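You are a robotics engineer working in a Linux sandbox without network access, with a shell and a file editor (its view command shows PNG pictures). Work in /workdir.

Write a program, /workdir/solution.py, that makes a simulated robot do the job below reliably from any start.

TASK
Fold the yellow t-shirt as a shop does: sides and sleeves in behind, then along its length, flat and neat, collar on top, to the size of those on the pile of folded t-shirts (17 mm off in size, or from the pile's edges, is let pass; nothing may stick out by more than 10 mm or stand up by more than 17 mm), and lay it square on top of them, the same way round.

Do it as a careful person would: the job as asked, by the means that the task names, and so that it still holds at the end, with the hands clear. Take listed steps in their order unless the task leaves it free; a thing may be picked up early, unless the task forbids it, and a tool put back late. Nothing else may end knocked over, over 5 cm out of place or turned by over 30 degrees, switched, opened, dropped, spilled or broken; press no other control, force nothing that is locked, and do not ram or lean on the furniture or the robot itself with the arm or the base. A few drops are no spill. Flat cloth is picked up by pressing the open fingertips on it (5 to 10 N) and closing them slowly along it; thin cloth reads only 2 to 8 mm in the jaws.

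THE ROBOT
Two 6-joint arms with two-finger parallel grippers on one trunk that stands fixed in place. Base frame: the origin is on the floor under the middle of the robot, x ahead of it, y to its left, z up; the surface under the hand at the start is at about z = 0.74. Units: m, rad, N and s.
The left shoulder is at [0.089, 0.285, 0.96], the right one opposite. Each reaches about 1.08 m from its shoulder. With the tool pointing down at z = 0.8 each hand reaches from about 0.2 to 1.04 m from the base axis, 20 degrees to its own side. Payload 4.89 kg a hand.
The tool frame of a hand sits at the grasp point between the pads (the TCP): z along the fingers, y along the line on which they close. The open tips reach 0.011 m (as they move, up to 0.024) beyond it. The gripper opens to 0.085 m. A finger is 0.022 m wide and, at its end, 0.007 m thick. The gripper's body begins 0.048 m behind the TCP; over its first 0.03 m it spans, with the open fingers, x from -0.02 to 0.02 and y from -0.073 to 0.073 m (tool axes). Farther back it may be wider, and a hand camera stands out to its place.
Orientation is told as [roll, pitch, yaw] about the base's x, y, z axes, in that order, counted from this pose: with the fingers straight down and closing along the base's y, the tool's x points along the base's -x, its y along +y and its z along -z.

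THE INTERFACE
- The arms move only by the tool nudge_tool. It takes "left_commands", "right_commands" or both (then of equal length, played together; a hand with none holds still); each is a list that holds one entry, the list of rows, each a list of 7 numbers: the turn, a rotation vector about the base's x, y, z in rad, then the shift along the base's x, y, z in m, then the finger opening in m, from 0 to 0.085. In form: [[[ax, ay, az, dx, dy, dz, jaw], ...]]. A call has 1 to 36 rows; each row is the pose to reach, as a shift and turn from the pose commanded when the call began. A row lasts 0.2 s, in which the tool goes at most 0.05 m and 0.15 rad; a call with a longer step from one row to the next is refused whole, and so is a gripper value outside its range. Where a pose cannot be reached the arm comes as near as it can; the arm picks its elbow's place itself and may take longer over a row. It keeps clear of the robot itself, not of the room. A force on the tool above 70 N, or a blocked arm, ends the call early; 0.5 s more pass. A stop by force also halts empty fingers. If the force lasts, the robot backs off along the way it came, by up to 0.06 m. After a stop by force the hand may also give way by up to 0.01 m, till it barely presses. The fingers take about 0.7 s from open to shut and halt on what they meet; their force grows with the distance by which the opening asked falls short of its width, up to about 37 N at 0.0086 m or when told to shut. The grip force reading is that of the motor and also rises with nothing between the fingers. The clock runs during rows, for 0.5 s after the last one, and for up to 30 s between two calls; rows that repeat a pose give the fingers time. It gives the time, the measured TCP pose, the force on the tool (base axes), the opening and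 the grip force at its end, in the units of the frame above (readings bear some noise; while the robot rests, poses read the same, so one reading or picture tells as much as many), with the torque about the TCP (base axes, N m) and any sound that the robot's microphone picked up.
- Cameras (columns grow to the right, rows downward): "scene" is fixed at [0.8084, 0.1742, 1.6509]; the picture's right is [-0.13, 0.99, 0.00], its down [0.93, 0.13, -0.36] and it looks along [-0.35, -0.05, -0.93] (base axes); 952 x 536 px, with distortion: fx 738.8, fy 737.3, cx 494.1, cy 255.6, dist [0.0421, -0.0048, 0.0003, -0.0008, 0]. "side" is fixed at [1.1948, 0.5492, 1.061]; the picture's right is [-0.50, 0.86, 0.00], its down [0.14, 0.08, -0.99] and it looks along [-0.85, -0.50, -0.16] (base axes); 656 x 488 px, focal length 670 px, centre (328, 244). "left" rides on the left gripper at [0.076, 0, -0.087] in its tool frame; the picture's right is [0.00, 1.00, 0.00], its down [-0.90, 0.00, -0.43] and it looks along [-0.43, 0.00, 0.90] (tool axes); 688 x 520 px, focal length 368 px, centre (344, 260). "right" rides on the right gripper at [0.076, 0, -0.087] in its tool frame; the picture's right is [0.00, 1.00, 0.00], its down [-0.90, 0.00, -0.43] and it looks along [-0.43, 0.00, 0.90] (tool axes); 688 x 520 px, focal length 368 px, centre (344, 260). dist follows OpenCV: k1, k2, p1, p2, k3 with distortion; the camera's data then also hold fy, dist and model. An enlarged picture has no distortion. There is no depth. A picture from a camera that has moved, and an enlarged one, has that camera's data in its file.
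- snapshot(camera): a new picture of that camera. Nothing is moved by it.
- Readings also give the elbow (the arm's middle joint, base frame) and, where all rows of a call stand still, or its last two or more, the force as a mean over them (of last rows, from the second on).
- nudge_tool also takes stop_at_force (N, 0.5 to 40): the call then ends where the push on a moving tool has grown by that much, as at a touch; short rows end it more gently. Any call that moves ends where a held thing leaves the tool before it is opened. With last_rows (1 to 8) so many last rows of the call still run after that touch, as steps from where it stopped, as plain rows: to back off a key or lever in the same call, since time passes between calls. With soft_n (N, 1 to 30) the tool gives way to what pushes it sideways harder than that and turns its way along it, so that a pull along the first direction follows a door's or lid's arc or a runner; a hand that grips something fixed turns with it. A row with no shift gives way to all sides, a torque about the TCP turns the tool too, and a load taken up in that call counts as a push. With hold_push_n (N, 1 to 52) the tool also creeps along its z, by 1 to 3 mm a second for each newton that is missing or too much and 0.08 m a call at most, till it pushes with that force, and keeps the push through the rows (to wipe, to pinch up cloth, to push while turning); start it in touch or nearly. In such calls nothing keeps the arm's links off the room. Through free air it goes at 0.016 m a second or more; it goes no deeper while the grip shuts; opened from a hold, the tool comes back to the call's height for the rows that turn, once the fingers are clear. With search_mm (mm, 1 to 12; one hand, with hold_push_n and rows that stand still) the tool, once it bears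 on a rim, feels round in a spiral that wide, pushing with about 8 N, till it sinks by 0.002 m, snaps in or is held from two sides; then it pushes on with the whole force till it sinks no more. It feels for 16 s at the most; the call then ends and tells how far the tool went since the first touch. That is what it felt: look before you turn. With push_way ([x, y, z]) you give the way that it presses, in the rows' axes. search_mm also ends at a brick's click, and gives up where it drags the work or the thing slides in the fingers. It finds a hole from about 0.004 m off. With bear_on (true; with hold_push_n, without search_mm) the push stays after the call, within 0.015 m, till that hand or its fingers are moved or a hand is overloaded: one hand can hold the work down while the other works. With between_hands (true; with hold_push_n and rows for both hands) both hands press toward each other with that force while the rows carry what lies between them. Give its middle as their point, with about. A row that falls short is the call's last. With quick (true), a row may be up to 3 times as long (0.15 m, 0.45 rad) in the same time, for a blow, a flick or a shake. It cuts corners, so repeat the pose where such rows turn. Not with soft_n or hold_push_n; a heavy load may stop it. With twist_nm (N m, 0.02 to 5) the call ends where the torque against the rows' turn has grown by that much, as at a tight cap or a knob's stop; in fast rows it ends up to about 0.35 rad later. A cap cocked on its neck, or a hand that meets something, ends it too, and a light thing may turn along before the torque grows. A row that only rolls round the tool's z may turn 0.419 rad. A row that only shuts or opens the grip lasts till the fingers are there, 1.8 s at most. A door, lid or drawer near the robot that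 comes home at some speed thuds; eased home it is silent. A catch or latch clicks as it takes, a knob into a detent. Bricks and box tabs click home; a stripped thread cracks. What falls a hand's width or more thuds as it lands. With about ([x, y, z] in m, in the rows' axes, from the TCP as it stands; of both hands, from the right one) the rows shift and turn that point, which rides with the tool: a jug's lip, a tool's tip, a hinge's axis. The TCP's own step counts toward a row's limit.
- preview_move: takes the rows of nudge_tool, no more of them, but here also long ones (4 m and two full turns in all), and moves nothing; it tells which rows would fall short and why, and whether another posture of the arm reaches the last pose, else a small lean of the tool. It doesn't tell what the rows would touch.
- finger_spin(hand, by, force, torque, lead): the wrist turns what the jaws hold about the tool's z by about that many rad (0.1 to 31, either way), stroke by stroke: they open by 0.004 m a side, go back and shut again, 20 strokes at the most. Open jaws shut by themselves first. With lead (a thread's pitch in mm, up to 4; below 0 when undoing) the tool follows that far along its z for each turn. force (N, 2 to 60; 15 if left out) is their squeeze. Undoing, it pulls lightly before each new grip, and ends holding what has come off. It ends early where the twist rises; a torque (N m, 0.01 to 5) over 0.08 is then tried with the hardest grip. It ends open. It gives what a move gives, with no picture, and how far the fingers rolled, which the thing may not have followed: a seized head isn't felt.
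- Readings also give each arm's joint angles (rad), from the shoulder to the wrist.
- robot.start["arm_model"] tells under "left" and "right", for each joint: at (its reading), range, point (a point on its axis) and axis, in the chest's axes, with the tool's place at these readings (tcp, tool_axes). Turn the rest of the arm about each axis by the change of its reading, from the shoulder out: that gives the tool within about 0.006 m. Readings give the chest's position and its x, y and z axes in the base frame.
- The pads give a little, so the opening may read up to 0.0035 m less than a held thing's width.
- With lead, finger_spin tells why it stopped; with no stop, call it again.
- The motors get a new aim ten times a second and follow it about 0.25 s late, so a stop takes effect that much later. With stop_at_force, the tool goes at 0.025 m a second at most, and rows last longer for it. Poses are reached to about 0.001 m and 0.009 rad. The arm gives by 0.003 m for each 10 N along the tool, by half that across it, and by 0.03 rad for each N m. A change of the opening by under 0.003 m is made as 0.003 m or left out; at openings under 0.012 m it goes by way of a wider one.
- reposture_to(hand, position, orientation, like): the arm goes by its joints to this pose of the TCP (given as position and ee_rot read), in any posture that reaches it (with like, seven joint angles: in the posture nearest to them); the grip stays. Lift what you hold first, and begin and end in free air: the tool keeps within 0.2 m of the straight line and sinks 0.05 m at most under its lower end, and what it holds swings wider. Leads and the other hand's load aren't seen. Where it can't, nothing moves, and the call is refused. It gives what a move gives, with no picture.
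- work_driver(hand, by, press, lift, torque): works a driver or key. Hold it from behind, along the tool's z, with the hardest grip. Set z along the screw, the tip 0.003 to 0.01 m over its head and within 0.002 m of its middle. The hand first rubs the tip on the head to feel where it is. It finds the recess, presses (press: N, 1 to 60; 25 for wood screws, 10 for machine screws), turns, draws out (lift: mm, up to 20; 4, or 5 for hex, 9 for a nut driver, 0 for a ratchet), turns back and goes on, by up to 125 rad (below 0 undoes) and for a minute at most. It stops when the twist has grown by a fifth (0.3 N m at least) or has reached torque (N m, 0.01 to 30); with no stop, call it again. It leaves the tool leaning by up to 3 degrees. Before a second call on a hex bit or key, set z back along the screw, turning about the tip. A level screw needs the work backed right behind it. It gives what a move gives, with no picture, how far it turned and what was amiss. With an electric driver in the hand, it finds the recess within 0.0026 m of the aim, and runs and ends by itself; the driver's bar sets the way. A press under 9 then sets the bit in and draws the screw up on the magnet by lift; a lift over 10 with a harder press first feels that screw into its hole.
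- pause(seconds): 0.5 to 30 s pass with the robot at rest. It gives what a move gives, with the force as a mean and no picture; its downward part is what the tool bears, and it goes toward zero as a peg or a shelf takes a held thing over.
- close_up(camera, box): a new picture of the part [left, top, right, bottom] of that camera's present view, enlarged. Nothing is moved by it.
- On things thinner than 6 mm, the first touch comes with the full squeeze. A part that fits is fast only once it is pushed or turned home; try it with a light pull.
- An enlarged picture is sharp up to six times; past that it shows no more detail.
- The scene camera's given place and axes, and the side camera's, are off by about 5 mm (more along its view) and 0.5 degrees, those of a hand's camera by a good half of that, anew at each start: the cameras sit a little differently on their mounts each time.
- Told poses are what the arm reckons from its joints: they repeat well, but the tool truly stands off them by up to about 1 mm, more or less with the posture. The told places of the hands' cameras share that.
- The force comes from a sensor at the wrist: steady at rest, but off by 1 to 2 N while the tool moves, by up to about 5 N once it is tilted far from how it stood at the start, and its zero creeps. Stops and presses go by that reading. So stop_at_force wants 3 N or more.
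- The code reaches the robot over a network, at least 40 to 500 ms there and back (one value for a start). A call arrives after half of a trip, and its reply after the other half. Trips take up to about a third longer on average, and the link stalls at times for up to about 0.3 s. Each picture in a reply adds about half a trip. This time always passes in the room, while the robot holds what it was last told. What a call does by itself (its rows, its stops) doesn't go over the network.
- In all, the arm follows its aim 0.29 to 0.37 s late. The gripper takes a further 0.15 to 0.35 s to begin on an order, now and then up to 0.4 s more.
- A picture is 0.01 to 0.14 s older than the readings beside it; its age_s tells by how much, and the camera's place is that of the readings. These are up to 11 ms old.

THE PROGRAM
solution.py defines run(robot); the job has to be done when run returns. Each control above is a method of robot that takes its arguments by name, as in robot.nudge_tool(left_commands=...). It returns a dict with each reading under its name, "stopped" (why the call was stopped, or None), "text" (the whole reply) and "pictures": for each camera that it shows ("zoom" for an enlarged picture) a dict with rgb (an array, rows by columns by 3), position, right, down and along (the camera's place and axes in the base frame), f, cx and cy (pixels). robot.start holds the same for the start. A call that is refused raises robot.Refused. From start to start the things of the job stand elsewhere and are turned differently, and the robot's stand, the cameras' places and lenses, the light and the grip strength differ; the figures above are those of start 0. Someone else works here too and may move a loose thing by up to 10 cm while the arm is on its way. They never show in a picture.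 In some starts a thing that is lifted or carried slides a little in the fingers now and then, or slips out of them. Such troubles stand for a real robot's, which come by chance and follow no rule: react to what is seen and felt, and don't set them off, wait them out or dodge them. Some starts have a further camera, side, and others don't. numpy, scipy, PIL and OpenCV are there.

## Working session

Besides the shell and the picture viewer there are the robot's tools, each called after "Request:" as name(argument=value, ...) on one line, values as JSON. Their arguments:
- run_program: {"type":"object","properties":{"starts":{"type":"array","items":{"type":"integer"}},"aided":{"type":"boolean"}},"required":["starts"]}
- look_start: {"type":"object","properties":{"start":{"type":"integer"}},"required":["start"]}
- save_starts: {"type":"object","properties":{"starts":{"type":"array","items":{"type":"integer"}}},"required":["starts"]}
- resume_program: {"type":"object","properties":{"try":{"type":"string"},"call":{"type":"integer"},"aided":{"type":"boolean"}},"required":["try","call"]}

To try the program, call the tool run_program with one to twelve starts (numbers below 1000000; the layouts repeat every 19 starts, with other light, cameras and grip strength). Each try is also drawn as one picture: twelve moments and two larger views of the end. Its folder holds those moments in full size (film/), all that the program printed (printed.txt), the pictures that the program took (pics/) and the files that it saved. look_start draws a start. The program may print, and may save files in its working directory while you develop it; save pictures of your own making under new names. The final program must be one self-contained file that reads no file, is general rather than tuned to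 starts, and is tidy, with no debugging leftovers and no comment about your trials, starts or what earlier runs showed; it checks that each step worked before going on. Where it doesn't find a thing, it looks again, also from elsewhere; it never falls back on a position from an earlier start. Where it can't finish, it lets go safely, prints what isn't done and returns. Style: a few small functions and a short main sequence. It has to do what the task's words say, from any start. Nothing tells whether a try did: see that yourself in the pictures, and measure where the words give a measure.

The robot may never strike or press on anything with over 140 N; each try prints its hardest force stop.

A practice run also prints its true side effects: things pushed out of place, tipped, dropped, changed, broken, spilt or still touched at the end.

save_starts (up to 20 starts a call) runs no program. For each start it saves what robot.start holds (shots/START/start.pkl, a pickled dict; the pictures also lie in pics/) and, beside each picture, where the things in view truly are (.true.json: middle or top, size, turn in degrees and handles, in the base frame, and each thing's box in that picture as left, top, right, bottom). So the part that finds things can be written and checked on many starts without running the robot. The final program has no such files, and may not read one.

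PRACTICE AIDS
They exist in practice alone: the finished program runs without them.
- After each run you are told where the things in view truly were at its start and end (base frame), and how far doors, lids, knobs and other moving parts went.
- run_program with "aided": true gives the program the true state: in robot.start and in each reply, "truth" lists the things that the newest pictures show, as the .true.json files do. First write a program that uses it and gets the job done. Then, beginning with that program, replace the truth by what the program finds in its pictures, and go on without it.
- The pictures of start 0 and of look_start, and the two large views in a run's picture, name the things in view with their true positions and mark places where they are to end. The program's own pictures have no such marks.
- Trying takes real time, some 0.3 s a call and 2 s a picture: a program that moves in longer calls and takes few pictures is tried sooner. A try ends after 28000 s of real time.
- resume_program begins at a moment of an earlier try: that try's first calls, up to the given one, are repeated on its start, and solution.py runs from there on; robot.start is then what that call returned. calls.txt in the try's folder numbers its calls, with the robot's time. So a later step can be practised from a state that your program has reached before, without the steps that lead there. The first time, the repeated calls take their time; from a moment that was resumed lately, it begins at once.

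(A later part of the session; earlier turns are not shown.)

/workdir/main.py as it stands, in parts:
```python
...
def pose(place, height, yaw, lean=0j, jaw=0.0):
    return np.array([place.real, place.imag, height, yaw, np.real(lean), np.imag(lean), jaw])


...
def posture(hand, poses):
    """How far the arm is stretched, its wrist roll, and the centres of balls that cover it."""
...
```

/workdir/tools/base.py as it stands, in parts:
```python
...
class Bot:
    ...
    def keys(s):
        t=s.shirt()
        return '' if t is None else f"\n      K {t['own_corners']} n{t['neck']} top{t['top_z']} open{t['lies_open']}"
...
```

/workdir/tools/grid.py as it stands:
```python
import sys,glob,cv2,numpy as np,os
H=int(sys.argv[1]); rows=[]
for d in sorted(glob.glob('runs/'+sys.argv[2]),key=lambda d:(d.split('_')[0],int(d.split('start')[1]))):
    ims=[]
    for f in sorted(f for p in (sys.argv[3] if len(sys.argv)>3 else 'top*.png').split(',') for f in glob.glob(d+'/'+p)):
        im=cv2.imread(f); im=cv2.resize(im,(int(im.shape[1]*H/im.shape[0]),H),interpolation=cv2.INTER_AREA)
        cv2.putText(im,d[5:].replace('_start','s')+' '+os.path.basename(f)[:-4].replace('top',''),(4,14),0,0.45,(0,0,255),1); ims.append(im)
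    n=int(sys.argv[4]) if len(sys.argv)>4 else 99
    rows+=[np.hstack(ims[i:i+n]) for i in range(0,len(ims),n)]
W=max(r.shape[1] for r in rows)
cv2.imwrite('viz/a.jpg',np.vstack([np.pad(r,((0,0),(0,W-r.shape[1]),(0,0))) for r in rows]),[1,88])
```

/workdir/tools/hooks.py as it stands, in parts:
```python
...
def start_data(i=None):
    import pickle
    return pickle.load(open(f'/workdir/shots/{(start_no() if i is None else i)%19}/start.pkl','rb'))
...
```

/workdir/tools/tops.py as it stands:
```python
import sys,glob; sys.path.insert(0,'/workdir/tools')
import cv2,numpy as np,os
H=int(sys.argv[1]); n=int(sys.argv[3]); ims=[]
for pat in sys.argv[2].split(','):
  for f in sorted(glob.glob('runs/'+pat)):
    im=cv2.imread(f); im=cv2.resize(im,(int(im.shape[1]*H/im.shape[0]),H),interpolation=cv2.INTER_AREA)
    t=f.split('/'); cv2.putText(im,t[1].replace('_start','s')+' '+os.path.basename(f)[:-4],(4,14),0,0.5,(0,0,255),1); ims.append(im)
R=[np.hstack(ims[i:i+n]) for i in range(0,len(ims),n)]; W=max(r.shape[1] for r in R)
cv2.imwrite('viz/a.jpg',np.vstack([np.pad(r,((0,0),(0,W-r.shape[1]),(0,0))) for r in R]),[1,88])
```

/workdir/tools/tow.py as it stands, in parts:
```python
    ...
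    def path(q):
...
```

View /workdir/viz/b.jpg

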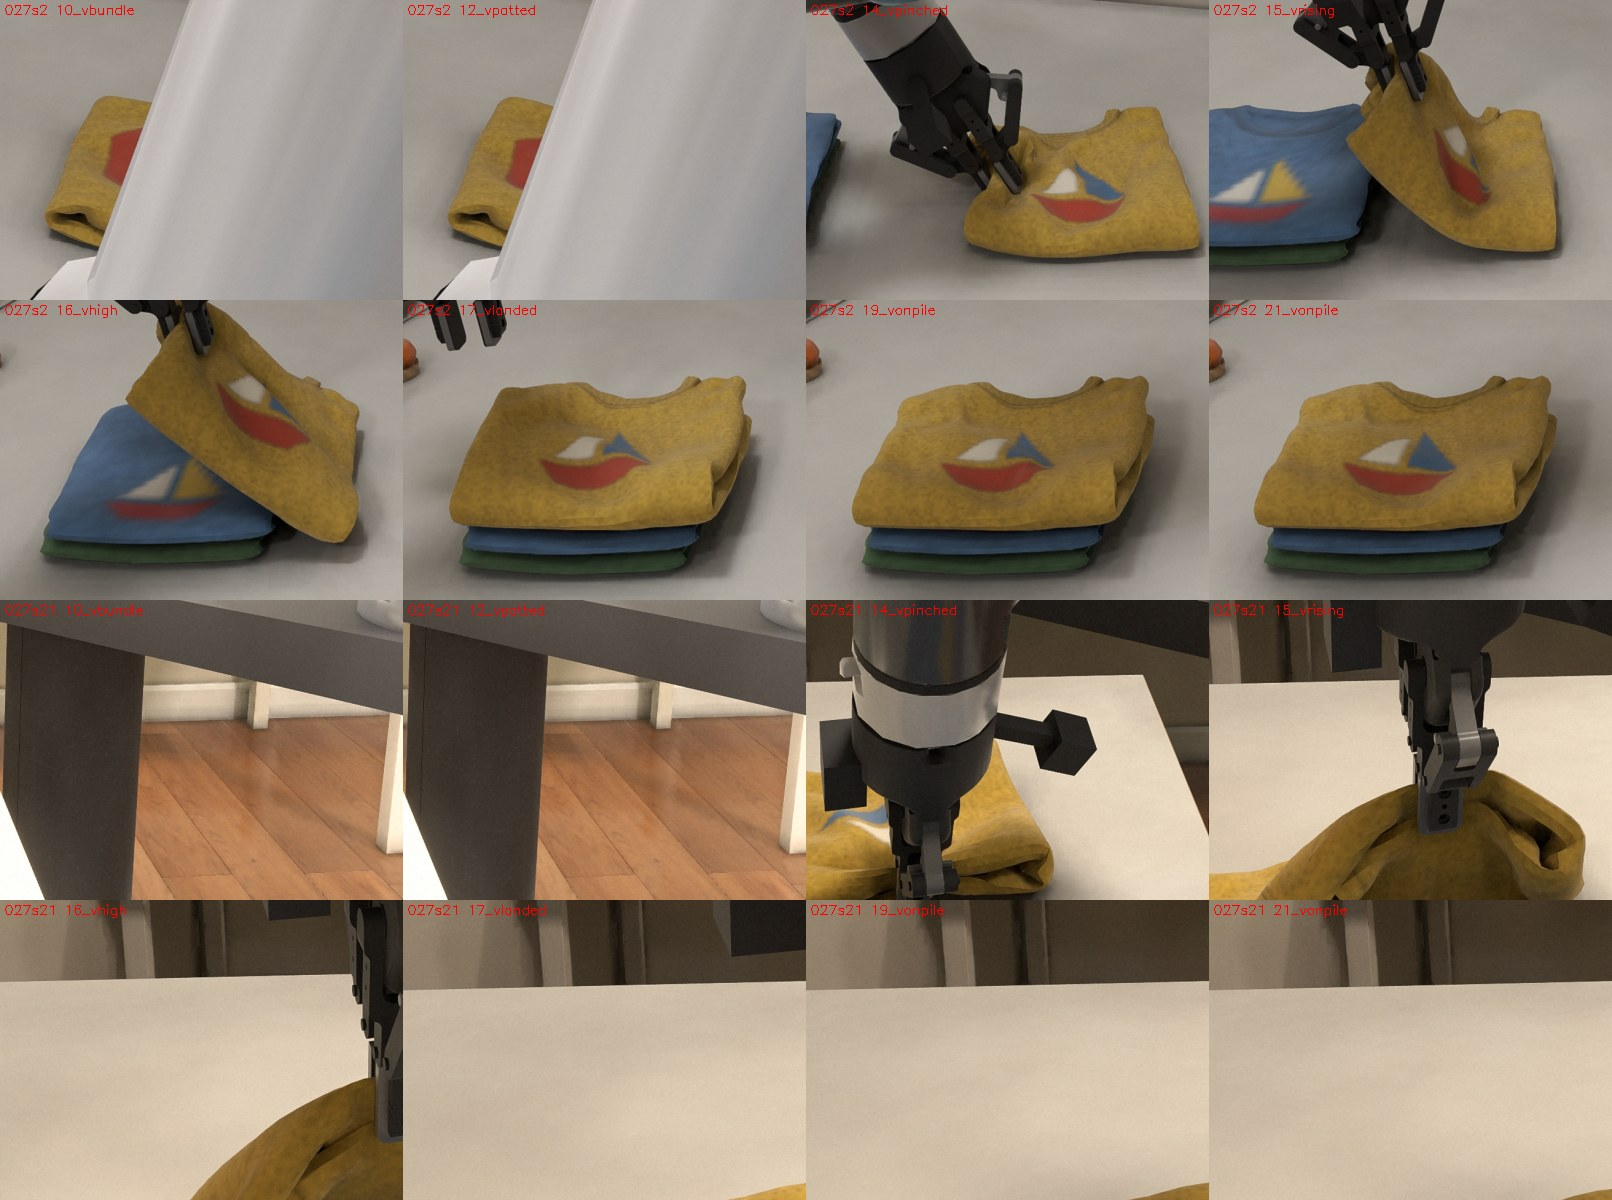

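```bash
cd /workdir; grep -v "   K " runs/027_start6/log.txt | cut -c1-250 | head -120
```

```text
begin Sat Dec 26 07:50:18 2026
[1 t=3.5 w=3] travel<survey<find_pile | l [0.4065, 0.6571, 1.0841] F[-0.4, -1.0, -1.1] j0.0851 | r [0.4372, -0.2299, 1.1607] F[-0.9, -0.7, 0.4] j0.0851 
[2] snapshot {'camera': 'right'} survey<find_pile<see_pile
[3 t=6.5 w=7] travel<look_down_on<see_pile | l [0.4067, 0.6571, 1.0841] F[-0.4, 0.0, -0.3] j0.0851 | r [0.8828, -0.2656, 1.0968] F[-1.0, -0.1, -0.2] j0.0851 
[4] snapshot {'camera': 'right'} look_down_on<see_pile
[5 t=8.1 w=10] travel<look_down_on<see_pile | l [0.4068, 0.6569, 1.0842] F[-0.2, 0.1, 0.8] j0.0851 | r [0.8584, -0.1686, 1.0959] F[-0.2, -0.9, 0.0] j0.0851 
[6] snapshot {'camera': 'right'} look_down_on<see_pile
   PILE (0.955-0.188j) local (0.725+0.238j) yaw -171.2 size 0.217 0.176 h 0.038
[7 t=11.3 w=13] travel<survey<see_yellow | l [0.407, 0.657, 1.0841] F[-0.1, -0.2, -0.7] j0.0851 | r [0.4586, -0.2298, 1.1628] F[0.1, -0.4, -1.0] j0.0851 
[8] snapshot {'camera': 'right'} survey<see_yellow<see_shirt
[9 t=13.1 w=16] travel<survey<see_yellow | l [0.4069, 0.6569, 1.0841] F[-0.6, -1.1, -0.3] j0.0851 | r [0.4446, -0.23, 1.1637] F[-0.7, -0.2, 0.0] j0.0851 
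[10] snapshot {'camera': 'right'} survey<see_yellow<see_shirt
[11 t=15.6 w=19] travel<look_down_on<see_yellow | l [0.4064, 0.657, 1.0844] F[-1.4, 0.1, 0.0] j0.0851 | r [0.6334, -0.066, 1.1003] F[-0.5, -0.3, 0.2] j0.0851 
[12] snapshot {'camera': 'right'} look_down_on<see_yellow<see_shirt
   SHIRT area 0.036 up False score 97 {'neck': (0.55, 0.75), 'shoulder': (0.73, 0.38), 'sleeve': (0.01, 0.0), 'cuff': (0.0, 0.0), 'armpit': (0.0, 0.0), 'side': (0.0, 0.0), 'hem': (0.0, 0.0)}
   PLAN cost 0.12 end (0.21+0.275j) forward 165 grips {'left': ((0.34+0.045j), [-0.1, -0.01, -0.05]), 'right': ((0.292+0.27j), [-0.35, 0.01, 0.05])}
   PINCH {'left': ((0.34+0.045j), 'lean 0.05'), 'right': ((0.292+0.27j), 'lean 0.05')}
[13 t=21.4 w=26] travel<pinch<lay_out | l [0.5706, 0.0069, 0.873] F[-0.6, -0.8, -0.7] j0.0348 | r [0.5219, -0.221, 0.8732] F[-0.2, -0.4, 0.2] j0.0348 
[14 t=23.2 w=35] pinch<lay_out<spread | l [0.5706, 0.0073, 0.7655] F[-1.5, 0.0, 5.9] j0.0352 | r [0.5225, -0.22, 0.7659] F[-1.4, -0.4, 7.6] j0.0352 
[15 t=25.1 w=61] pinch<lay_out<spread | l [0.5695, -0.0096, 0.7672] F[-0.4, 1.6, 6.5] j0.0032 | r [0.5283, -0.2045, 0.7678] F[-1.6, -2.5, 10.3] j0.004 
[16 t=29.1 w=123] lay_out<spread | l [0.7872, -0.0252, 1.1439] F[-1.1, -0.3, -0.9] j0.0029 | r [0.8403, -0.2201, 1.1441] F[-0.5, -0.2, -0.8] j0.0036 
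[17 t=34.9 w=172] lay_out<spread | l [0.7611, 0.0848, 1.1435] F[-0.3, -3.1, -0.4] j0.0032 | r [0.8692, -0.3315, 1.1444] F[-1.4, 2.0, -1.0] j0.004 stopped in row 3 (right hand): the force on the tool changed by as much as was asked; the commanded pose
[18 t=38.2 w=207] lay_out<spread | l [0.3731, -0.0283, 0.7735] F[-0.4, -2.2, 0.0] j0.0032 | r [0.4816, -0.429, 0.773] F[-1.0, 0.7, 0.3] j0.0036 
[19 t=40.7 w=227] let_go<lay_out<spread | l [0.374, -0.0279, 0.7748] F[-0.5, -1.1, -0.1] j0.0199 | r [0.4815, -0.4302, 0.774] F[-1.1, -0.1, 0.1] j0.0196 
[20 t=42.1 w=233] let_go<lay_out<spread | l [0.335, -0.0326, 0.8267] F[0.0, -1.2, 0.0] j0.0199 | r [0.4508, -0.4426, 0.7895] F[-1.4, -0.4, -0.1] j0.0196 
   PRINT Setback: a hand fell short of its aim
[21 t=47.0 w=238] travel<survey<see_yellow | l [0.4068, 0.6571, 1.0836] F[-0.8, -1.3, 0.0] j0.0847 | r [0.4578, -0.2301, 1.1627] F[0.2, 0.2, -0.7] j0.0851 
[22] snapshot {'camera': 'right'} survey<see_yellow<see_shirt
[23 t=48.8 w=241] travel<survey<see_yellow | l [0.4069, 0.657, 1.0849] F[-1.0, -0.3, -0.8] j0.0847 | r [0.4454, -0.2304, 1.1651] F[-0.5, -0.1, -0.1] j0.0851 
[24] snapshot {'camera': 'right'} survey<see_yellow<see_shirt
   SHIRT area 0.107 up False score 196 {'neck': (0.08, 0.48), 'shoulder': (0.83, 0.86), 'sleeve': (0.93, 0.8), 'cuff': (0.92, 0.09), 'armpit': (0.63, 0.07), 'side': (0.21, 0.0), 'hem': (0.06, 0.0)}
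   PLAN cost 0.21 end (0.135+0.29j) forward 170 grips {'left': ((0.494+0.18j), [-1.54, -0.05, -0.0]), 'right': ((0.334+0.47j), [-2.6, -0.03, 0.04])}
   PINCH {'left': ((0.494+0.18j), 'lean 0.05'), 'right': ((0.334+0.47j), 'lean 0.05')}
[25 t=55.0 w=248] travel<pinch<lay_out | l [0.725, -0.1308, 0.8734] F[0.0, -0.6, 0.4] j0.0369 | r [0.5654, -0.4207, 0.8742] F[-0.5, -0.6, -0.6] j0.0372 
[26 t=56.7 w=254] pinch<lay_out<spread | l [0.7252, -0.1307, 0.764] F[-0.5, -0.3, 1.4] j0.0369 | r [0.5655, -0.4207, 0.7644] F[-0.6, -0.4, 2.3] j0.0372 
[27 t=59.3 w=273] pinch<lay_out<spread | l [0.7056, -0.1315, 0.7659] F[0.9, 0.3, 2.9] j0.0032 | r [0.5557, -0.4051, 0.7663] F[0.5, -1.4, 2.9] j0.0032 
[28 t=63.7 w=303] lay_out<spread | l [0.7302, -0.0085, 1.1534] F[-1.0, -2.0, 0.2] j0.0032 | r [0.7877, -0.334, 1.1543] F[-0.3, -0.8, -1.2] j0.0032 
[29 t=65.2 w=312] lay_out<spread | l [0.7271, 0.0096, 1.153] F[-1.3, -3.6, 0.7] j0.0032 | r [0.7908, -0.3521, 1.1538] F[-0.7, 1.5, -1.5] j0.0032 
[30 t=68.5 w=336] lay_out<spread | l [0.3219, -0.0632, 0.7737] F[0.8, -4.4, 1.9] j0.0032 | r [0.4107, -0.4157, 0.7938] F[-1.6, 2.2, 0.4] j0.0032 
   PRINT Setback: a hand fell short of its aim
[31 t=71.0 w=350] let_go<put_down<recovering | l [0.3226, -0.0636, 0.7783] F[-0.9, -1.1, 0.4] j0.0203 | r [0.4127, -0.4156, 0.7981] F[-0.8, -1.0, -0.3] j0.0199 
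[32 t=72.3 w=357] let_go<put_down<recovering | l [0.3226, -0.0636, 0.8683] F[-1.0, -2.3, 1.7] j0.0199 | r [0.4122, -0.4151, 0.8878] F[-1.4, -0.6, -1.1] j0.0199 
[33 t=77.9 w=362] travel<survey<see_yellow | l [0.4062, 0.6569, 1.0848] F[-0.8, -0.7, 0.0] j0.0851 | r [0.4583, -0.2303, 1.1626] F[-0.4, -0.7, -0.6] j0.0851 
[34] snapshot {'camera': 'right'} survey<see_yellow<see_shirt
[35 t=79.9 w=365] travel<survey<see_yellow | l [0.4062, 0.657, 1.0845] F[-0.6, -0.7, -0.1] j0.0851 | r [0.4448, -0.2307, 1.1649] F[-0.6, -0.4, 0.3] j0.0851 
[36] snapshot {'camera': 'right'} survey<see_yellow<see_shirt
   SHIRT area 0.132 up True score 228 {'neck': (0.0, 0.86), 'shoulder': (0.0, 0.87), 'sleeve': (0.43, 0.38), 'cuff': (0.73, 0.19), 'armpit': (0.04, 0.3), 'side': (0.98, 0.97), 'hem': (0.8, 0.71)}
   PLAN cost 0.29 end (0.21+0.29j) forward 165 grips {'left': ((0.449+0.075j), [-0.9, -0.04, -0.03]), 'right': ((0.209+0.496j), [-0.05, 0.0, 0.05])}
   PINCH {'left': ((0.449+0.075j), 'lean 0.05'), 'right': ((0.209+0.496j), 'lean 0.05')}
[37 t=86.8 w=374] travel<pinch<lay_out | l [0.6795, -0.0246, 0.8729] F[-0.7, -1.0, 0.5] j0.0352 | r [0.4381, -0.4487, 0.8731] F[-0.3, -0.2, 0.0] j0.0355 
[38 t=88.6 w=381] pinch<lay_out<spread | l [0.6804, -0.0239, 0.7648] F[-0.7, -0.6, 3.7] j0.0352 | r [0.4388, -0.4482, 0.7653] F[-0.6, -0.4, 7.2] j0.0359 
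[39 t=91.2 w=408] pinch<lay_out<spread | l [0.667, -0.0352, 0.7663] F[0.0, 0.4, 5.8] j0.0025 | r [0.4405, -0.4317, 0.7674] F[-0.9, -2.7, 9.0] j0.0032 
[40 t=94.6 w=442] lay_out<spread | l [0.7574, 0.0804, 1.1442] F[-1.0, -0.5, -0.8] j0.0021 | r [0.8735, -0.3586, 1.1443] F[-1.0, 0.5, -0.6] j0.0029 
[41 t=96.2 w=453] lay_out<spread | l [0.7547, 0.093, 1.1445] F[-1.0, -0.9, -0.5] j0.0021 | r [0.877, -0.3717, 1.1436] F[-0.8, 0.8, -0.5] j0.0029 
[42 t=99.6 w=481] lay_out<spread | l [0.3649, -0.0111, 0.7725] F[-0.4, -0.3, 0.5] j0.0021 | r [0.4894, -0.4753, 0.7735] F[-1.5, -0.2, 0.5] j0.0029 
[43 t=101.2 w=493] let_go<lay_out<spread | l [0.3648, -0.0115, 0.7746] F[-0.1, -1.0, -0.3] j0.0199 | r [0.4899, -0.4756, 0.7751] F[-1.4, -0.3, -0.2] j0.0196 
[44 t=103.6 w=504] let_go<lay_out<spread | l [0.3252, -0.0237, 0.8652] F[-0.7, -0.9, 0.3] j0.0199 | r [0.4493, -0.4867, 0.8653] F[-1.0, -0.3, -0.4] j0.0196 
[45 t=108.7 w=508] travel<survey<see_yellow | l [0.4059, 0.656, 1.0849] F[-0.7, -1.1, -0.7] j0.0851 | r [0.4585, -0.2317, 1.1628] F[-0.4, 0.3, -0.9] j0.0847 
[46] snapshot {'camera': 'right'} survey<see_yellow<see_shirt
[47 t=111.3 w=512] travel<survey<see_yellow | l [0.4069, 0.6572, 1.0846] F[-1.4, -0.7, -0.2] j0.0851 | r [0.4462, -0.2304, 1.1636] F[-1.0, 0.1, -0.5] j0.0847 
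[48] snapshot {'camera': 'right'} survey<see_yellow<see_shirt
   SHIRT area 0.095 up False score 256 {'neck': (0.89, 0.94), 'shoulder': (0.96, 0.89), 'sleeve': (0.91, 0.61), 'cuff': (0.9, 0.0), 'armpit': (0.48, 0.0), 'side': (0.81, 0.0), 'hem': (0.0, 0.0)}
   PLAN cost 0.22 end (0.135+0.29j) forward 170 grips {'left': ((0.479+0.204j), [-1.55, -0.05, -0.0]), 'right': ((0.315+0.492j), [-2.61, -0.03, 0.04])}
   PINCH {'left': ((0.479+0.204j), 'lean 0.05'), 'right': ((0.315+0.492j), 'lean 0.05')}
[49 t=117.4 w=519] travel<pinch<lay_out | l [0.7093, -0.1537, 0.8725] F[-0.3, 0.1, 0.3] j0.0365 | r [0.5463, -0.4436, 0.8725] F[-0.1, -0.2, -0.5] j0.0365 
[50 t=119.2 w=525] pinch<lay_out<spread | l [0.7093, -0.1538, 0.7638] F[-0.9, -1.0, 2.1] j0.0365 | r [0.5468, -0.4431, 0.7647] F[-0.2, -0.3, 4.6] j0.0365 
[51 t=121.8 w=545] pinch<lay_out<spread | l [0.6905, -0.1549, 0.7659] F[-1.0, -1.0, 4.1] j0.0025 | r [0.5384, -0.4283, 0.7664] F[0.9, -1.8, 7.6] j0.0032 
[52 t=126.2 w=573] lay_out<spread | l [0.7302, -0.0083, 1.1523] F[-1.5, -2.3, 0.8] j0.0025 | r [0.7876, -0.3342, 1.1532] F[-0.7, -0.4, -1.5] j0.0029 
[53 t=128.0 w=583] lay_out<spread | l [0.7282, 0.0068, 1.1524] F[-1.7, -4.8, 1.3] j0.0025 | r [0.7896, -0.3493, 1.1536] F[-0.7, 1.7, -1.4] j0.0029 stopped in row 1 (left hand): the force on the tool changed by as much as was asked; the commanded pose
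[54 t=131.1 w=608] lay_out<spread | l [0.3234, -0.0739, 0.7735] F[-0.6, -3.3, 0.9] j0.0025 | r [0.414, -0.4043, 0.7955] F[-1.4, 1.5, -0.5] j0.0029 
   PRINT Setback: a hand fell short of its aim
[55 t=133.6 w=628] let_go<put_down<recovering | l [0.3238, -0.0738, 0.7777] F[-0.9, -1.5, 1.4] j0.0203 | r [0.415, -0.4038, 0.7995] F[-1.5, -0.5, -1.1] j0.0199 
[56 t=134.9 w=637] let_go<put_down<recovering | l [0.3241, -0.0738, 0.868] F[-2.0, -1.6, 0.4] j0.0203 | r [0.4144, -0.4027, 0.889] F[-0.8, -0.6, -0.7] j0.0199 
[57 t=140.5 w=649] travel<survey<see_yellow | l [0.4062, 0.6572, 1.0842] F[-0.2, -0.8, 0.1] j0.0851 | r [0.4583, -0.2312, 1.1628] F[0.0, -0.1, -1.2] j0.0847 
[58] snapshot {'camera': 'right'} survey<see_yellow<see_shirt
[59 t=142.4 w=652] travel<survey<see_yellow | l [0.4065, 0.6569, 1.0838] F[-1.5, -1.0, -0.6] j0.0851 | r [0.4458, -0.2305, 1.1649] F[-0.1, 0.0, -0.2] j0.0847 
[60] snapshot {'camera': 'right'} survey<see_yellow<see_shirt
   SHIRT area 0.129 up True score 157 {'neck': (0.01, 0.02), 'shoulder': (0.0, 0.69), 'sleeve': (0.47, 0.65), 'cuff': (0.72, 0.05), 'armpit': (0.19, 0.02), 'side': (0.6, 0.29), 'hem': (0.6, 0.85)}
   PLAN cost 1.02 end (0.495+0.275j) forward -5 grips {'left': ((0.098+0.112j), [-1.9, 0.05, -0.02]), 'right': ((0.173+0.434j), [-0.84, 0.04, 0.03])}
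   PINCH {'left': ((0.098+0.112j), 'lean 0.05'), 'right': ((0.173+0.434j), 'lean 0.05')}
[61 t=147.8 w=660] travel<pinch<lay_out | l [0.3258, -0.0618, 0.8721] F[-0.8, -1.2, 0.3] j0.0376 | r [0.4021, -0.3858, 0.8733] F[-0.6, -0.1, -0.5] j0.0372 
[62 t=149.6 w=667] pinch<lay_out<spread | l [0.3268, -0.062, 0.7638] F[-1.1, -0.4, 3.7] j0.0376 | r [0.4024, -0.3848, 0.7642] F[-1.1, 0.4, 3.5] j0.0372 
[63 t=152.1 w=699] pinch<lay_out<spread | l [0.3438, -0.0675, 0.766] F[-2.4, 0.0, 6.1] j0.0029 | r [0.416, -0.3731, 0.7663] F[-0.8, -0.9, 5.9] j0.0029 
[64 t=155.1 w=726] lay_out<spread | l [0.312, -0.0953, 1.1525] F[-1.7, -1.8, 0.5] j0.0029 | r [0.341, -0.4245, 1.153] F[-0.6, -0.7, -1.8] j0.0029 
[65 t=157.1 w=735] lay_out<spread | l [0.3105, -0.0772, 1.1526] F[-1.3, -4.5, 0.4] j0.0029 | r [0.3425, -0.4429, 1.1521] F[-0.6, 1.4, -1.3] j0.0029 stopped in row 1 (left hand): the force on the tool changed by as much as was asked; the commanded pos
[66 t=161.2 w=766] lay_out<spread | l [0.7198, -0.052, 0.774] F[-1.6, -1.6, 0.8] j0.0029 | r [0.7498, -0.3973, 0.7745] F[-0.5, 0.6, -1.1] j0.0029 
[67 t=163.6 w=788] let_go<lay_out<spread | l [0.7207, -0.0516, 0.7781] F[-1.7, -1.3, 0.1] j0.0196 | r [0.7514, -0.3964, 0.7789] F[-0.3, -0.6, -1.3] j0.0196 
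[68 t=165.1 w=800] let_go<lay_out<spread | l [0.738, -0.0394, 0.8672] F[-1.4, -0.2, 0.3] j0.0196 | r [0.7701, -0.4057, 0.868] F[-0.4, -1.0, -1.6] j0.0196 
[69 t=171.0 w=808] travel<survey<see_yellow | l [0.4066, 0.6564, 1.0851] F[-0.1, -0.9, -0.3] j0.0851 | r [0.4587, -0.2298, 1.1632] F[-0.1, -0.2, -0.7] j0.0851 
[70] snapshot {'camera': 'right'} survey<see_yellow<see_shirt
[71 t=173.7 w=812] travel<survey<see_yellow | l [0.4065, 0.6576, 1.0851] F[-0.7, -1.0, -0.5] j0.0851 | r [0.4458, -0.2293, 1.1636] F[-0.7, -0.4, -0.1] j0.0851 
[72] snapshot {'camera': 'right'} survey<see_yellow<see_shirt
   SHIRT area 0.147 up False score 266 {'neck': (0.91, 0.79), 'shoulder': (0.93, 0.74), 'sleeve': (0.68, 0.1), 'cuff': (0.75, 0.4), 'armpit': (0.7, 0.89), 'side': (0.79, 0.86), 'hem': (0.01, 0.03)}
   PINCH {'left': ((0.407+0.082j), 'lean 0.05'), 'right': ((0.152+0.177j), 'lean 0.05')}
[73 t=179.5 w=820] travel<pinch<fold | l [0.6363, -0.0298, 0.8747] F[-1.2, -0.8, 0.2] j0.0268 | r [0.3822, -0.1255, 0.8742] F[-0.4, 0.1, -0.3] j0.0268 
[74 t=181.3 w=829] pinch<fold<fold_sides | l [0.6359, -0.0299, 0.765] F[-0.7, -0.6, 2.1] j0.0268 | r [0.3818, -0.1257, 0.7654] F[-1.5, 0.5, 4.9] j0.0268 
[75 t=183.3 w=851] pinch<fold<fold_sides | l [0.6443, -0.04, 0.7659] F[-1.3, 0.5, 3.1] j0.0025 | r [0.3832, -0.138, 0.7665] F[-0.8, 1.8, 6.3] j0.004 
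[76 t=186.1 w=878] fold<fold_sides | l [0.6638, -0.2796, 0.777] F[0.3, 0.0, -0.1] j0.0021 | r [0.4, -0.2606, 0.7758] F[-1.1, -1.2, -1.0] j0.0036 
[77 t=188.6 w=898] let_go<fold<fold_sides | l [0.664, -0.28, 0.7807] F[0.6, -0.4, -0.3] j0.0199 | r [0.3999, -0.2607, 0.7812] F[-1.3, -1.5, -1.3] j0.0196 
[78 t=190.1 w=906] let_go<fold<fold_sides | l [0.6545, -0.2982, 0.8699] F[0.5, -0.1, -0.5] j0.0199 | r [0.4025, -0.2814, 0.8716] F[-0.6, -1.5, -1.5] j0.0196 
[79 t=196.4 w=912] travel<survey<see_yellow | l [0.4069, 0.6568, 1.0856] F[-0.1, -0.7, 0.5] j0.0851 | r [0.458, -0.2307, 1.1631] F[-0.6, 0.2, -0.6] j0.0851 
[80] snapshot {'camera': 'right'} survey<see_yellow<see_shirt
[81 t=199.0 w=916] travel<survey<see_yellow | l [0.4061, 0.6576, 1.0845] F[-0.2, -1.5, 0.1] j0.0851 | r [0.4451, -0.2298, 1.1638] F[-0.8, -0.3, -0.1] j0.0851 
[82] snapshot {'camera': 'right'} survey<see_yellow<see_shirt
   SHIRT area 0.109 up False score 176 {'neck': (0.91, 0.82), 'shoulder': (0.45, 0.79), 'sleeve': (0.0, 0.13), 'cuff': (0.0, 0.45), 'armpit': (0.0, 0.78), 'side': (0.0, 0.95), 'hem': (0.0, 0.01)}
   NO OPTION of 64
   WHY ['right', 'left'] ({'left': {'span': 0.76, 'roll': 1.1, 'wall': 0.184, 'table': 0.069}, 'right': {'span': 0.562, 'roll': 0.23, 'wall': 0.052, 'table': 0.077}}, 0.088, [6, 14, 12])
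   WHY ['right', 'left'] ({'left': {'span': 0.76, 'roll': 2.15, 'wall': 0.184, 'table': 0.076}, 'right': {'span': 0.562, 'roll': 0.23, 'wall': 0.052, 'table': 0.077}}, 0.074, [4, 9, 9])
   WHY ['right', 'left'] ({'left': {'span': 0.76, 'roll': 1.1, 'wall': 0.184, 'table': 0.069}, 'right': {'span': 0.562, 'roll': 3.13, 'wall': 0.052, 'table': 0.077}}, 0.088, [6, 14, 12])
   WHY ['right', 'left'] ({'left': {'span': 0.76, 'roll': 2.15, 'wall': 0.184, 'table': 0.076}, 'right': {'span': 0.562, 'roll': 3.13, 'wall': 0.052, 'table': 0.077}}, 0.088, [6, 14, 12])
   NO OPTION of 2
   WHY ['right'] ({'left': {'span': 0.472, 'roll': 0.32, 'wall': 0.838, 'table': 0.405}, 'right': {'span': 0.562, 'roll': 0.23, 'wall': 0.052, 'table': 0.077}}, 0.352, [6, 21, 21])
   WHY ['right'] ({'left': {'span': 0.472, 'roll': 0.32, 'wall': 0.838, 'table': 0.405}, 'right': {'span': 0.562, 'roll': 3.13, 'wall': 0.052, 'table': 0.077}}, 0.352, [6, 21, 21])
   PRINT Setback: a fold is out of reach
[83 t=201.5 w=921] travel<survey<see_yellow | l [0.4062, 0.6576, 1.0846] F[-0.4, -0.9, -0.4] j0.0851 | r [0.4588, -0.2295, 1.1632] F[-0.6, -0.6, -0.7] j0.0851 
[84] snapshot {'camera': 'right'} survey<see_yellow<see_shirt
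[85 t=203.4 w=924] travel<survey<see_yellow | l [0.4063, 0.6575, 1.0845] F[0.2, -0.6, -0.7] j0.0851 | r [0.4457, -0.2292, 1.1642] F[-0.2, -0.5, -0.4] j0.0851 
[86] snapshot {'camera': 'right'} survey<see_yellow<see_shirt
   SHIRT area 0.109 up False score 172 {'neck': (0.91, 0.81), 'shoulder': (0.41, 0.77), 'sleeve': (0.0, 0.14), 'cuff': (0.0, 0.45), 'armpit': (0.0, 0.78), 'side': (0.0, 0.94), 'hem': (0.0, 0.01)}
   NO OPTION of 64
```

```bash
cd /workdir; ls runs/027_start2/pics | head -5; ls runs/027_start2/pics | tail -4; f=$(ls runs/027_start2/pics/*.true.json 2>/dev/null| tail -1); cat $f | head -150; cat runs/027_start2/printed.txt | tail -5; head -5 runs/027_start6/calls.txt
```

```text
000_left.json
000_left.png
000_right.json
000_right.png
000_scene.json
194_left.json
194_left.png
195_zoom.json
195_zoom.png
1 3.5 s nudge_tool
2 3.6 s snapshot
3 6.5 s nudge_tool
4 6.7 s snapshot
5 8.1 s nudge_tool
```

```bash
cd /workdir; python3 - <<'E'
import sys; sys.path.insert(0,'tools')
from hooks import *
s=start_data(6)
print(s['arm_model']['right'])
print(s.keys())
for h,p,lean,yaw in [('right',(.4508,-.4426,.7895),.55,-.5),('right',(0.4107, -0.4157, 0.7938),.55,-.5),('right',(0.4493, -0.4867, 0.8653),.55,-.5),('right',(0.4894, -0.4753, 0.7735),.55,-.5),('right',(0.4122, -0.4151, 0.8878),.55,-.5)]:
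  for d in (-0.5,0,0.7):
    q=pose(complex(p[0],p[1]),p[2]-.76,yaw,lean*np.exp(1j*d))
    sp,roll,b=posture(h,q); print(p,d,sp.round(3),roll.round(2))
E
grep -n "fell short\|Setback" -B1 runs/027_start8/log.txt | grep -v "   K " | cut -c1-230; grep PLAN runs/027_start8/log.txt | cut -c1-200
```

```text
{'at': [-0.13579, -0.14643, 0.0, 1.91707, 1.77186, 1.5708, -0.13561], 'range': [[-2.96706, 2.96706], [-1.65806, 1.95477], [0.0, 0.0], [0.03491, 2.86234], [-1.15192, 4.76475], [-2.96706, 2.96706], [-3.05433, 3.05433]], 'point': [[0.06, -0.42, 0.0], [0.0787, -0.2833, 0.0], [0.0787, -0.2833, 0.0], [-0.0005, -0.4047, 0.4205], [0.3802, -0.4567, 0.3426], [0.3974, -0.3308, 0.3426], [0.4966, -0.3444, 0.2427]], 'axis': [[0.0, 0.0, 1.0], [0.1353, 0.9908, 0.0], [0.0, 0.0, 0.0], [0.1353, 0.9908, 0.0], [-0.1353, -0.9908, 0.0], [-0.9908, 0.1353, -0.0011], [0.0011, -0.0001, -1.0]], 'slides': [False, False, False, False, False, False, False], 'tcp': [0.4967, -0.3444, 0.1006], 'tool_axes': [[-1.0, 0.0002, -0.0011], [0.0002, 1.0, -0.0001], [0.0011, -0.0001, -1.0]]}
dict_keys(['stopped', 'text', 'clock', 'left_position', 'left_ee_rot', 'left_force', 'left_ft_torque', 'left_gripper_width', 'left_finger_force', 'left_joint angles', 'left_elbow', 'right_position', 'right_ee_rot', 'right_force', 'right_ft_torque', 'right_gripper_width', 'right_finger_force', 'right_joint angles', 'right_elbow', 'chest position', 'chest axes', 'pictures', 'arm_model'])
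(0.4508, -0.4426, 0.7895) -0.5 [0.152] [-0.13]
(0.4508, -0.4426, 0.7895) 0 [0.124] [0.07]
(0.4508, -0.4426, 0.7895) 0.7 [0.178] [0.32]
(0.4107, -0.4157, 0.7938) -0.5 [0.113] [-0.18]
(0.4107, -0.4157, 0.7938) 0 [0.074] [0.09]
(0.4107, -0.4157, 0.7938) 0.7 [0.128] [0.38]
(0.4493, -0.4867, 0.8653) -0.5 [0.158] [0.02]
(0.4493, -0.4867, 0.8653) 0 [0.149] [0.23]
(0.4493, -0.4867, 0.8653) 0.7 [0.226] [0.44]
(0.4894, -0.4753, 0.7735) -0.5 [0.194] [-0.07]
(0.4894, -0.4753, 0.7735) 0 [0.175] [0.08]
(0.4894, -0.4753, 0.7735) 0.7 [0.228] [0.3]
(0.4122, -0.4151, 0.8878) -0.5 [0.142] [-0.18]
(0.4122, -0.4151, 0.8878) 0 [0.119] [0.08]
(0.4122, -0.4151, 0.8878) 0.7 [0.183] [0.37]
29-[18 t=40.6 w=207] lay_out<spread | l [0.3937, -0.3112, 0.8228] F[1.1, -2.4, -1.4] j0.0026 | r [0.4631, -0.6868, 0.8005] F[0.1, 3.0, 1.1] j0.0043 
30:   PRINT Setback: a hand fell short of its aim
--
33-[21 t=44.4 w=222] travel<survey<see_yellow | l [0.3937, -0.3112, 0.9406] F[0.5, -1.2, -0.9] j0.0195 | r [0.4631, -0.6866, 0.9394] F[-0.1, 1.6, 0.9] j0.0205 
34:   PRINT Setback: a hand fell short of its aim
--
77-[50 t=118.3 w=496] lay_out<spread | l [0.3287, -0.2465, 1.1444] F[-0.2, -0.1, -0.5] j0.0026 | r [0.2543, -0.6695, 1.1444] F[0.8, 0.1, -0.5] j0.0026 stopped in row 1 (left hand): the arm was blocked (arm near the other arm); the
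78:   PRINT Setback: stopped in row 1 (left hand): the arm was blocked (arm near the other arm); the commanded pose is now the measured one
--
99-[65 t=151.2 w=653] lay_out<spread | l [0.3863, -0.3151, 0.8295] F[0.6, -1.8, -1.1] j0.0036 | r [0.5915, -0.7511, 0.8002] F[0.1, 1.9, 1.1] j0.0026 
100:   PRINT Setback: a hand fell short of its aim
--
117-[77 t=181.4 w=785] lay_out<spread | l [0.4092, -0.3443, 0.827] F[0.7, -2.0, -1.7] j0.0033 | r [0.5131, -0.7358, 0.7999] F[0.8, 2.6, 1.5] j0.0023 
118:   PRINT Setback: a hand fell short of its aim
--
135-[89 t=211.6 w=937] lay_out<spread | l [0.386, -0.3123, 0.8308] F[1.3, -2.0, -1.1] j0.0023 | r [0.569, -0.7145, 0.828] F[-0.6, 2.1, 1.2] j0.0023 
136:   PRINT Setback: a hand fell short of its aim
--
153-[101 t=240.2 w=1068] lay_out<spread | l [0.385, -0.3126, 0.8294] F[0.7, -1.8, -1.4] j0.0033 | r [0.5367, -0.7303, 0.8014] F[0.1, 2.3, 1.3] j0.0026 
154:   PRINT Setback: a hand fell short of its aim
--
171-[113 t=269.4 w=1176] lay_out<spread | l [0.3901, -0.331, 0.8397] F[1.1, -2.0, -0.6] j0.0023 | r [0.6518, -0.7315, 0.8273] F[-0.6, 2.9, 1.0] j0.0036 
172:   PRINT Setback: a hand fell short of its aim
--
175-[116 t=272.9 w=1192] travel<survey<see_yellow | l [0.39, -0.3302, 0.8676] F[-0.1, -1.3, -1.3] j0.0205 | r [0.6535, -0.7315, 0.8972] F[0.6, 1.6, 0.2] j0.0195 
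176:   PRINT Setback: a hand fell short of its aim
177-[117 t=274.4 w=1194] travel<survey<see_yellow | l [0.3899, -0.3305, 0.8955] F[0.3, -1.1, -1.0] j0.0851 | r [0.653, -0.7314, 0.93] F[0.3, 1.8, 0.6] j0.0851 
178:   PRINT Setback: a hand fell short of its aim
179-[118 t=275.4 w=1195] travel<survey<see_yellow | l [0.3901, -0.3307, 0.9026] F[0.2, -0.8, -1.7] j0.0851 | r [0.653, -0.7316, 0.9518] F[-0.4, 1.8, 1.8] j0.0851 
180:   PRINT Setback: a hand fell short of its aim
181-[119 t=276.3 w=1197] travel<survey<see_yellow | l [0.3899, -0.3304, 0.9171] F[0.3, -1.2, -0.8] j0.0851 | r [0.6534, -0.7318, 0.9605] F[0.1, 1.9, 0.8] j0.0848 
182:   PRINT Setback: a hand fell short of its aim
   PLAN cost 1.74 end (0.105+0.26j) forward 165 grips {'left': ((0.348+0.163j), [-0.34, 0.51, -0.23]), 'right': ((0.327+0.379j), [-0.26, 0.0, 0.05])}
   PLAN cost 0.67 end (0.42+0.275j) forward 5 grips {'left': ((0.333+0.034j), [-0.32, -0.02, -0.05]), 'right': ((0.161+0.415j), [-1.81, 0.05, -0.01])}
   PLAN cost 1.41 end (0.39+0.275j) forward 10 grips {'left': ((0.443+0.061j), [-0.43, 0.31, -0.19]), 'right': ((0.16+0.441j), [-0.87, 0.04, 0.03])}
   PLAN cost 0.38 end (0.165+0.305j) forward 150 grips {'left': ((0.165-0.023j), [-1.6, 0.05, -0.0]), 'right': ((0.136+0.459j), [-0.13, 0.01, 0.05])}
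   PLAN cost 1.12 end (0.135+0.305j) forward 160 grips {'left': ((0.35+0.091j), [-0.39, 0.15, -0.12]), 'right': ((0.317+0.507j), [0.06, -0.0, 0.05])}
   PLAN cost 0.21 end (0.135+0.29j) forward 155 grips {'left': ((0.139+0.066j), [0.39, 0.02, -0.05]), 'right': ((0.239+0.499j), [0.29, -0.01, 0.05])}
   PLAN cost 0.20 end (0.135+0.29j) forward 155 grips {'left': ((0.07+0.061j), [-1.65, 0.05, -0.0]), 'right': ((0.3+0.439j), [0.83, -0.04, 0.03])}
   PLAN cost 0.58 end (0.18+0.32j) forward 145 grips {'left': ((0.251+0.028j), [-1.42, -0.05, -0.01]), 'right': ((0.244+0.473j), [-0.45, 0.02, 0.05])}
```

```bash
cd /workdir; python3 tools/grid.py 260 '027_start[68]' 'top*shirt.png' 6
```

```text
(no output)
```

View /workdir/viz/a.jpg

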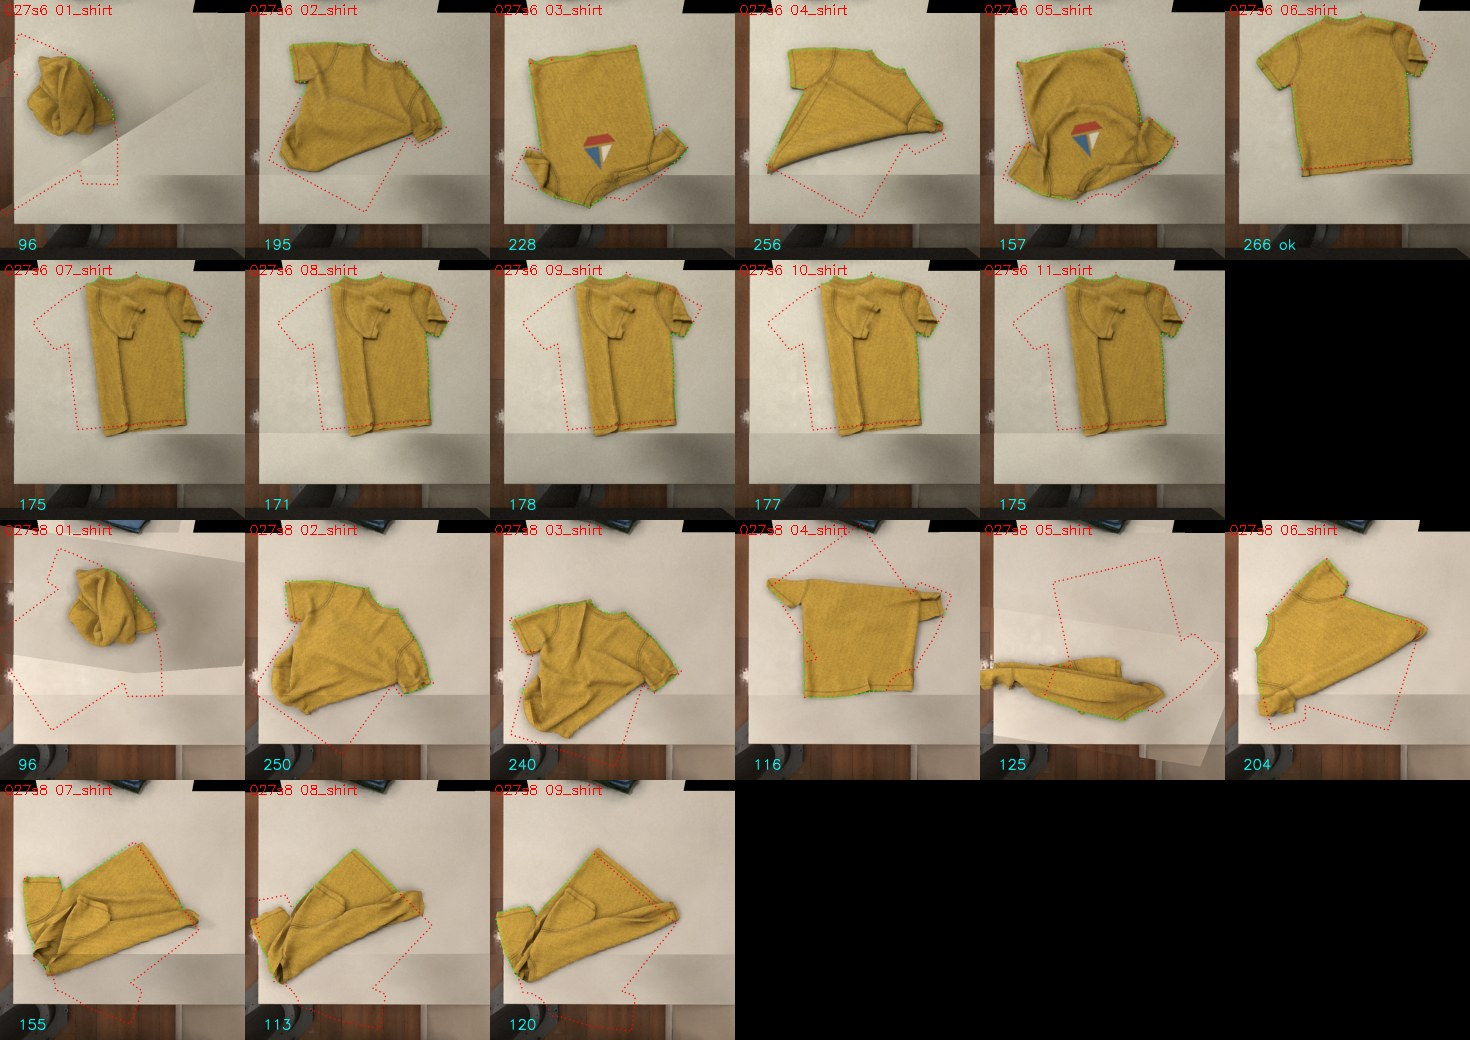

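```bash
cd /workdir; ls runs/027_start8/film; python3 tools/tops.py 420 '027_start8/film/*' 4; python3 -c "
import pickle;s=pickle.load(open('shots/8/start.pkl','rb'));print(s['text'])"
```

```text
00_0s.png
01_23s.png
02_37s.png
03_60s.png
04_79s.png
05_102s.png
06_118s.png
07_146s.png
08_181s.png
09_213s.png
10_240s.png
11_276s.png
clock: 0.0
left_position: [0.5596, -0.0402, 1.051]
left_ee_rot: [0.0, -0.002, 0.0]
left_force: [0.0, 0.0, 0.0]
left_ft_torque: [0.0, 0.0, 0.0]
left_gripper_width: 0.0851
left_finger_force: 0.2
left_joint angles: [0.546, 0.431, 0.0, 1.276, 1.709, 1.571, 0.546]
left_elbow: [0.208, 0.3218, 1.3459]
right_position: [0.4146, -0.5326, 1.0972]
right_ee_rot: [-0.001, 0.0, -0.002]
right_force: [0.0, 0.0, 0.0]
right_ft_torque: [0.0, 0.0, 0.0]
right_gripper_width: 0.0851
right_finger_force: 0.0
right_joint angles: [-0.675, -0.347, 0.0, 1.97, 1.625, 1.571, -0.674]
right_elbow: [-0.0489, -0.324, 1.3602]
chest position: [0.0001, -0.0001, 0.9599]
chest axes: [[1.0, 0.0, 0.0], [0.0, 1.0, 0.0], [0.0, 0.0, 1.0]]
```

View /workdir/viz/a.jpg

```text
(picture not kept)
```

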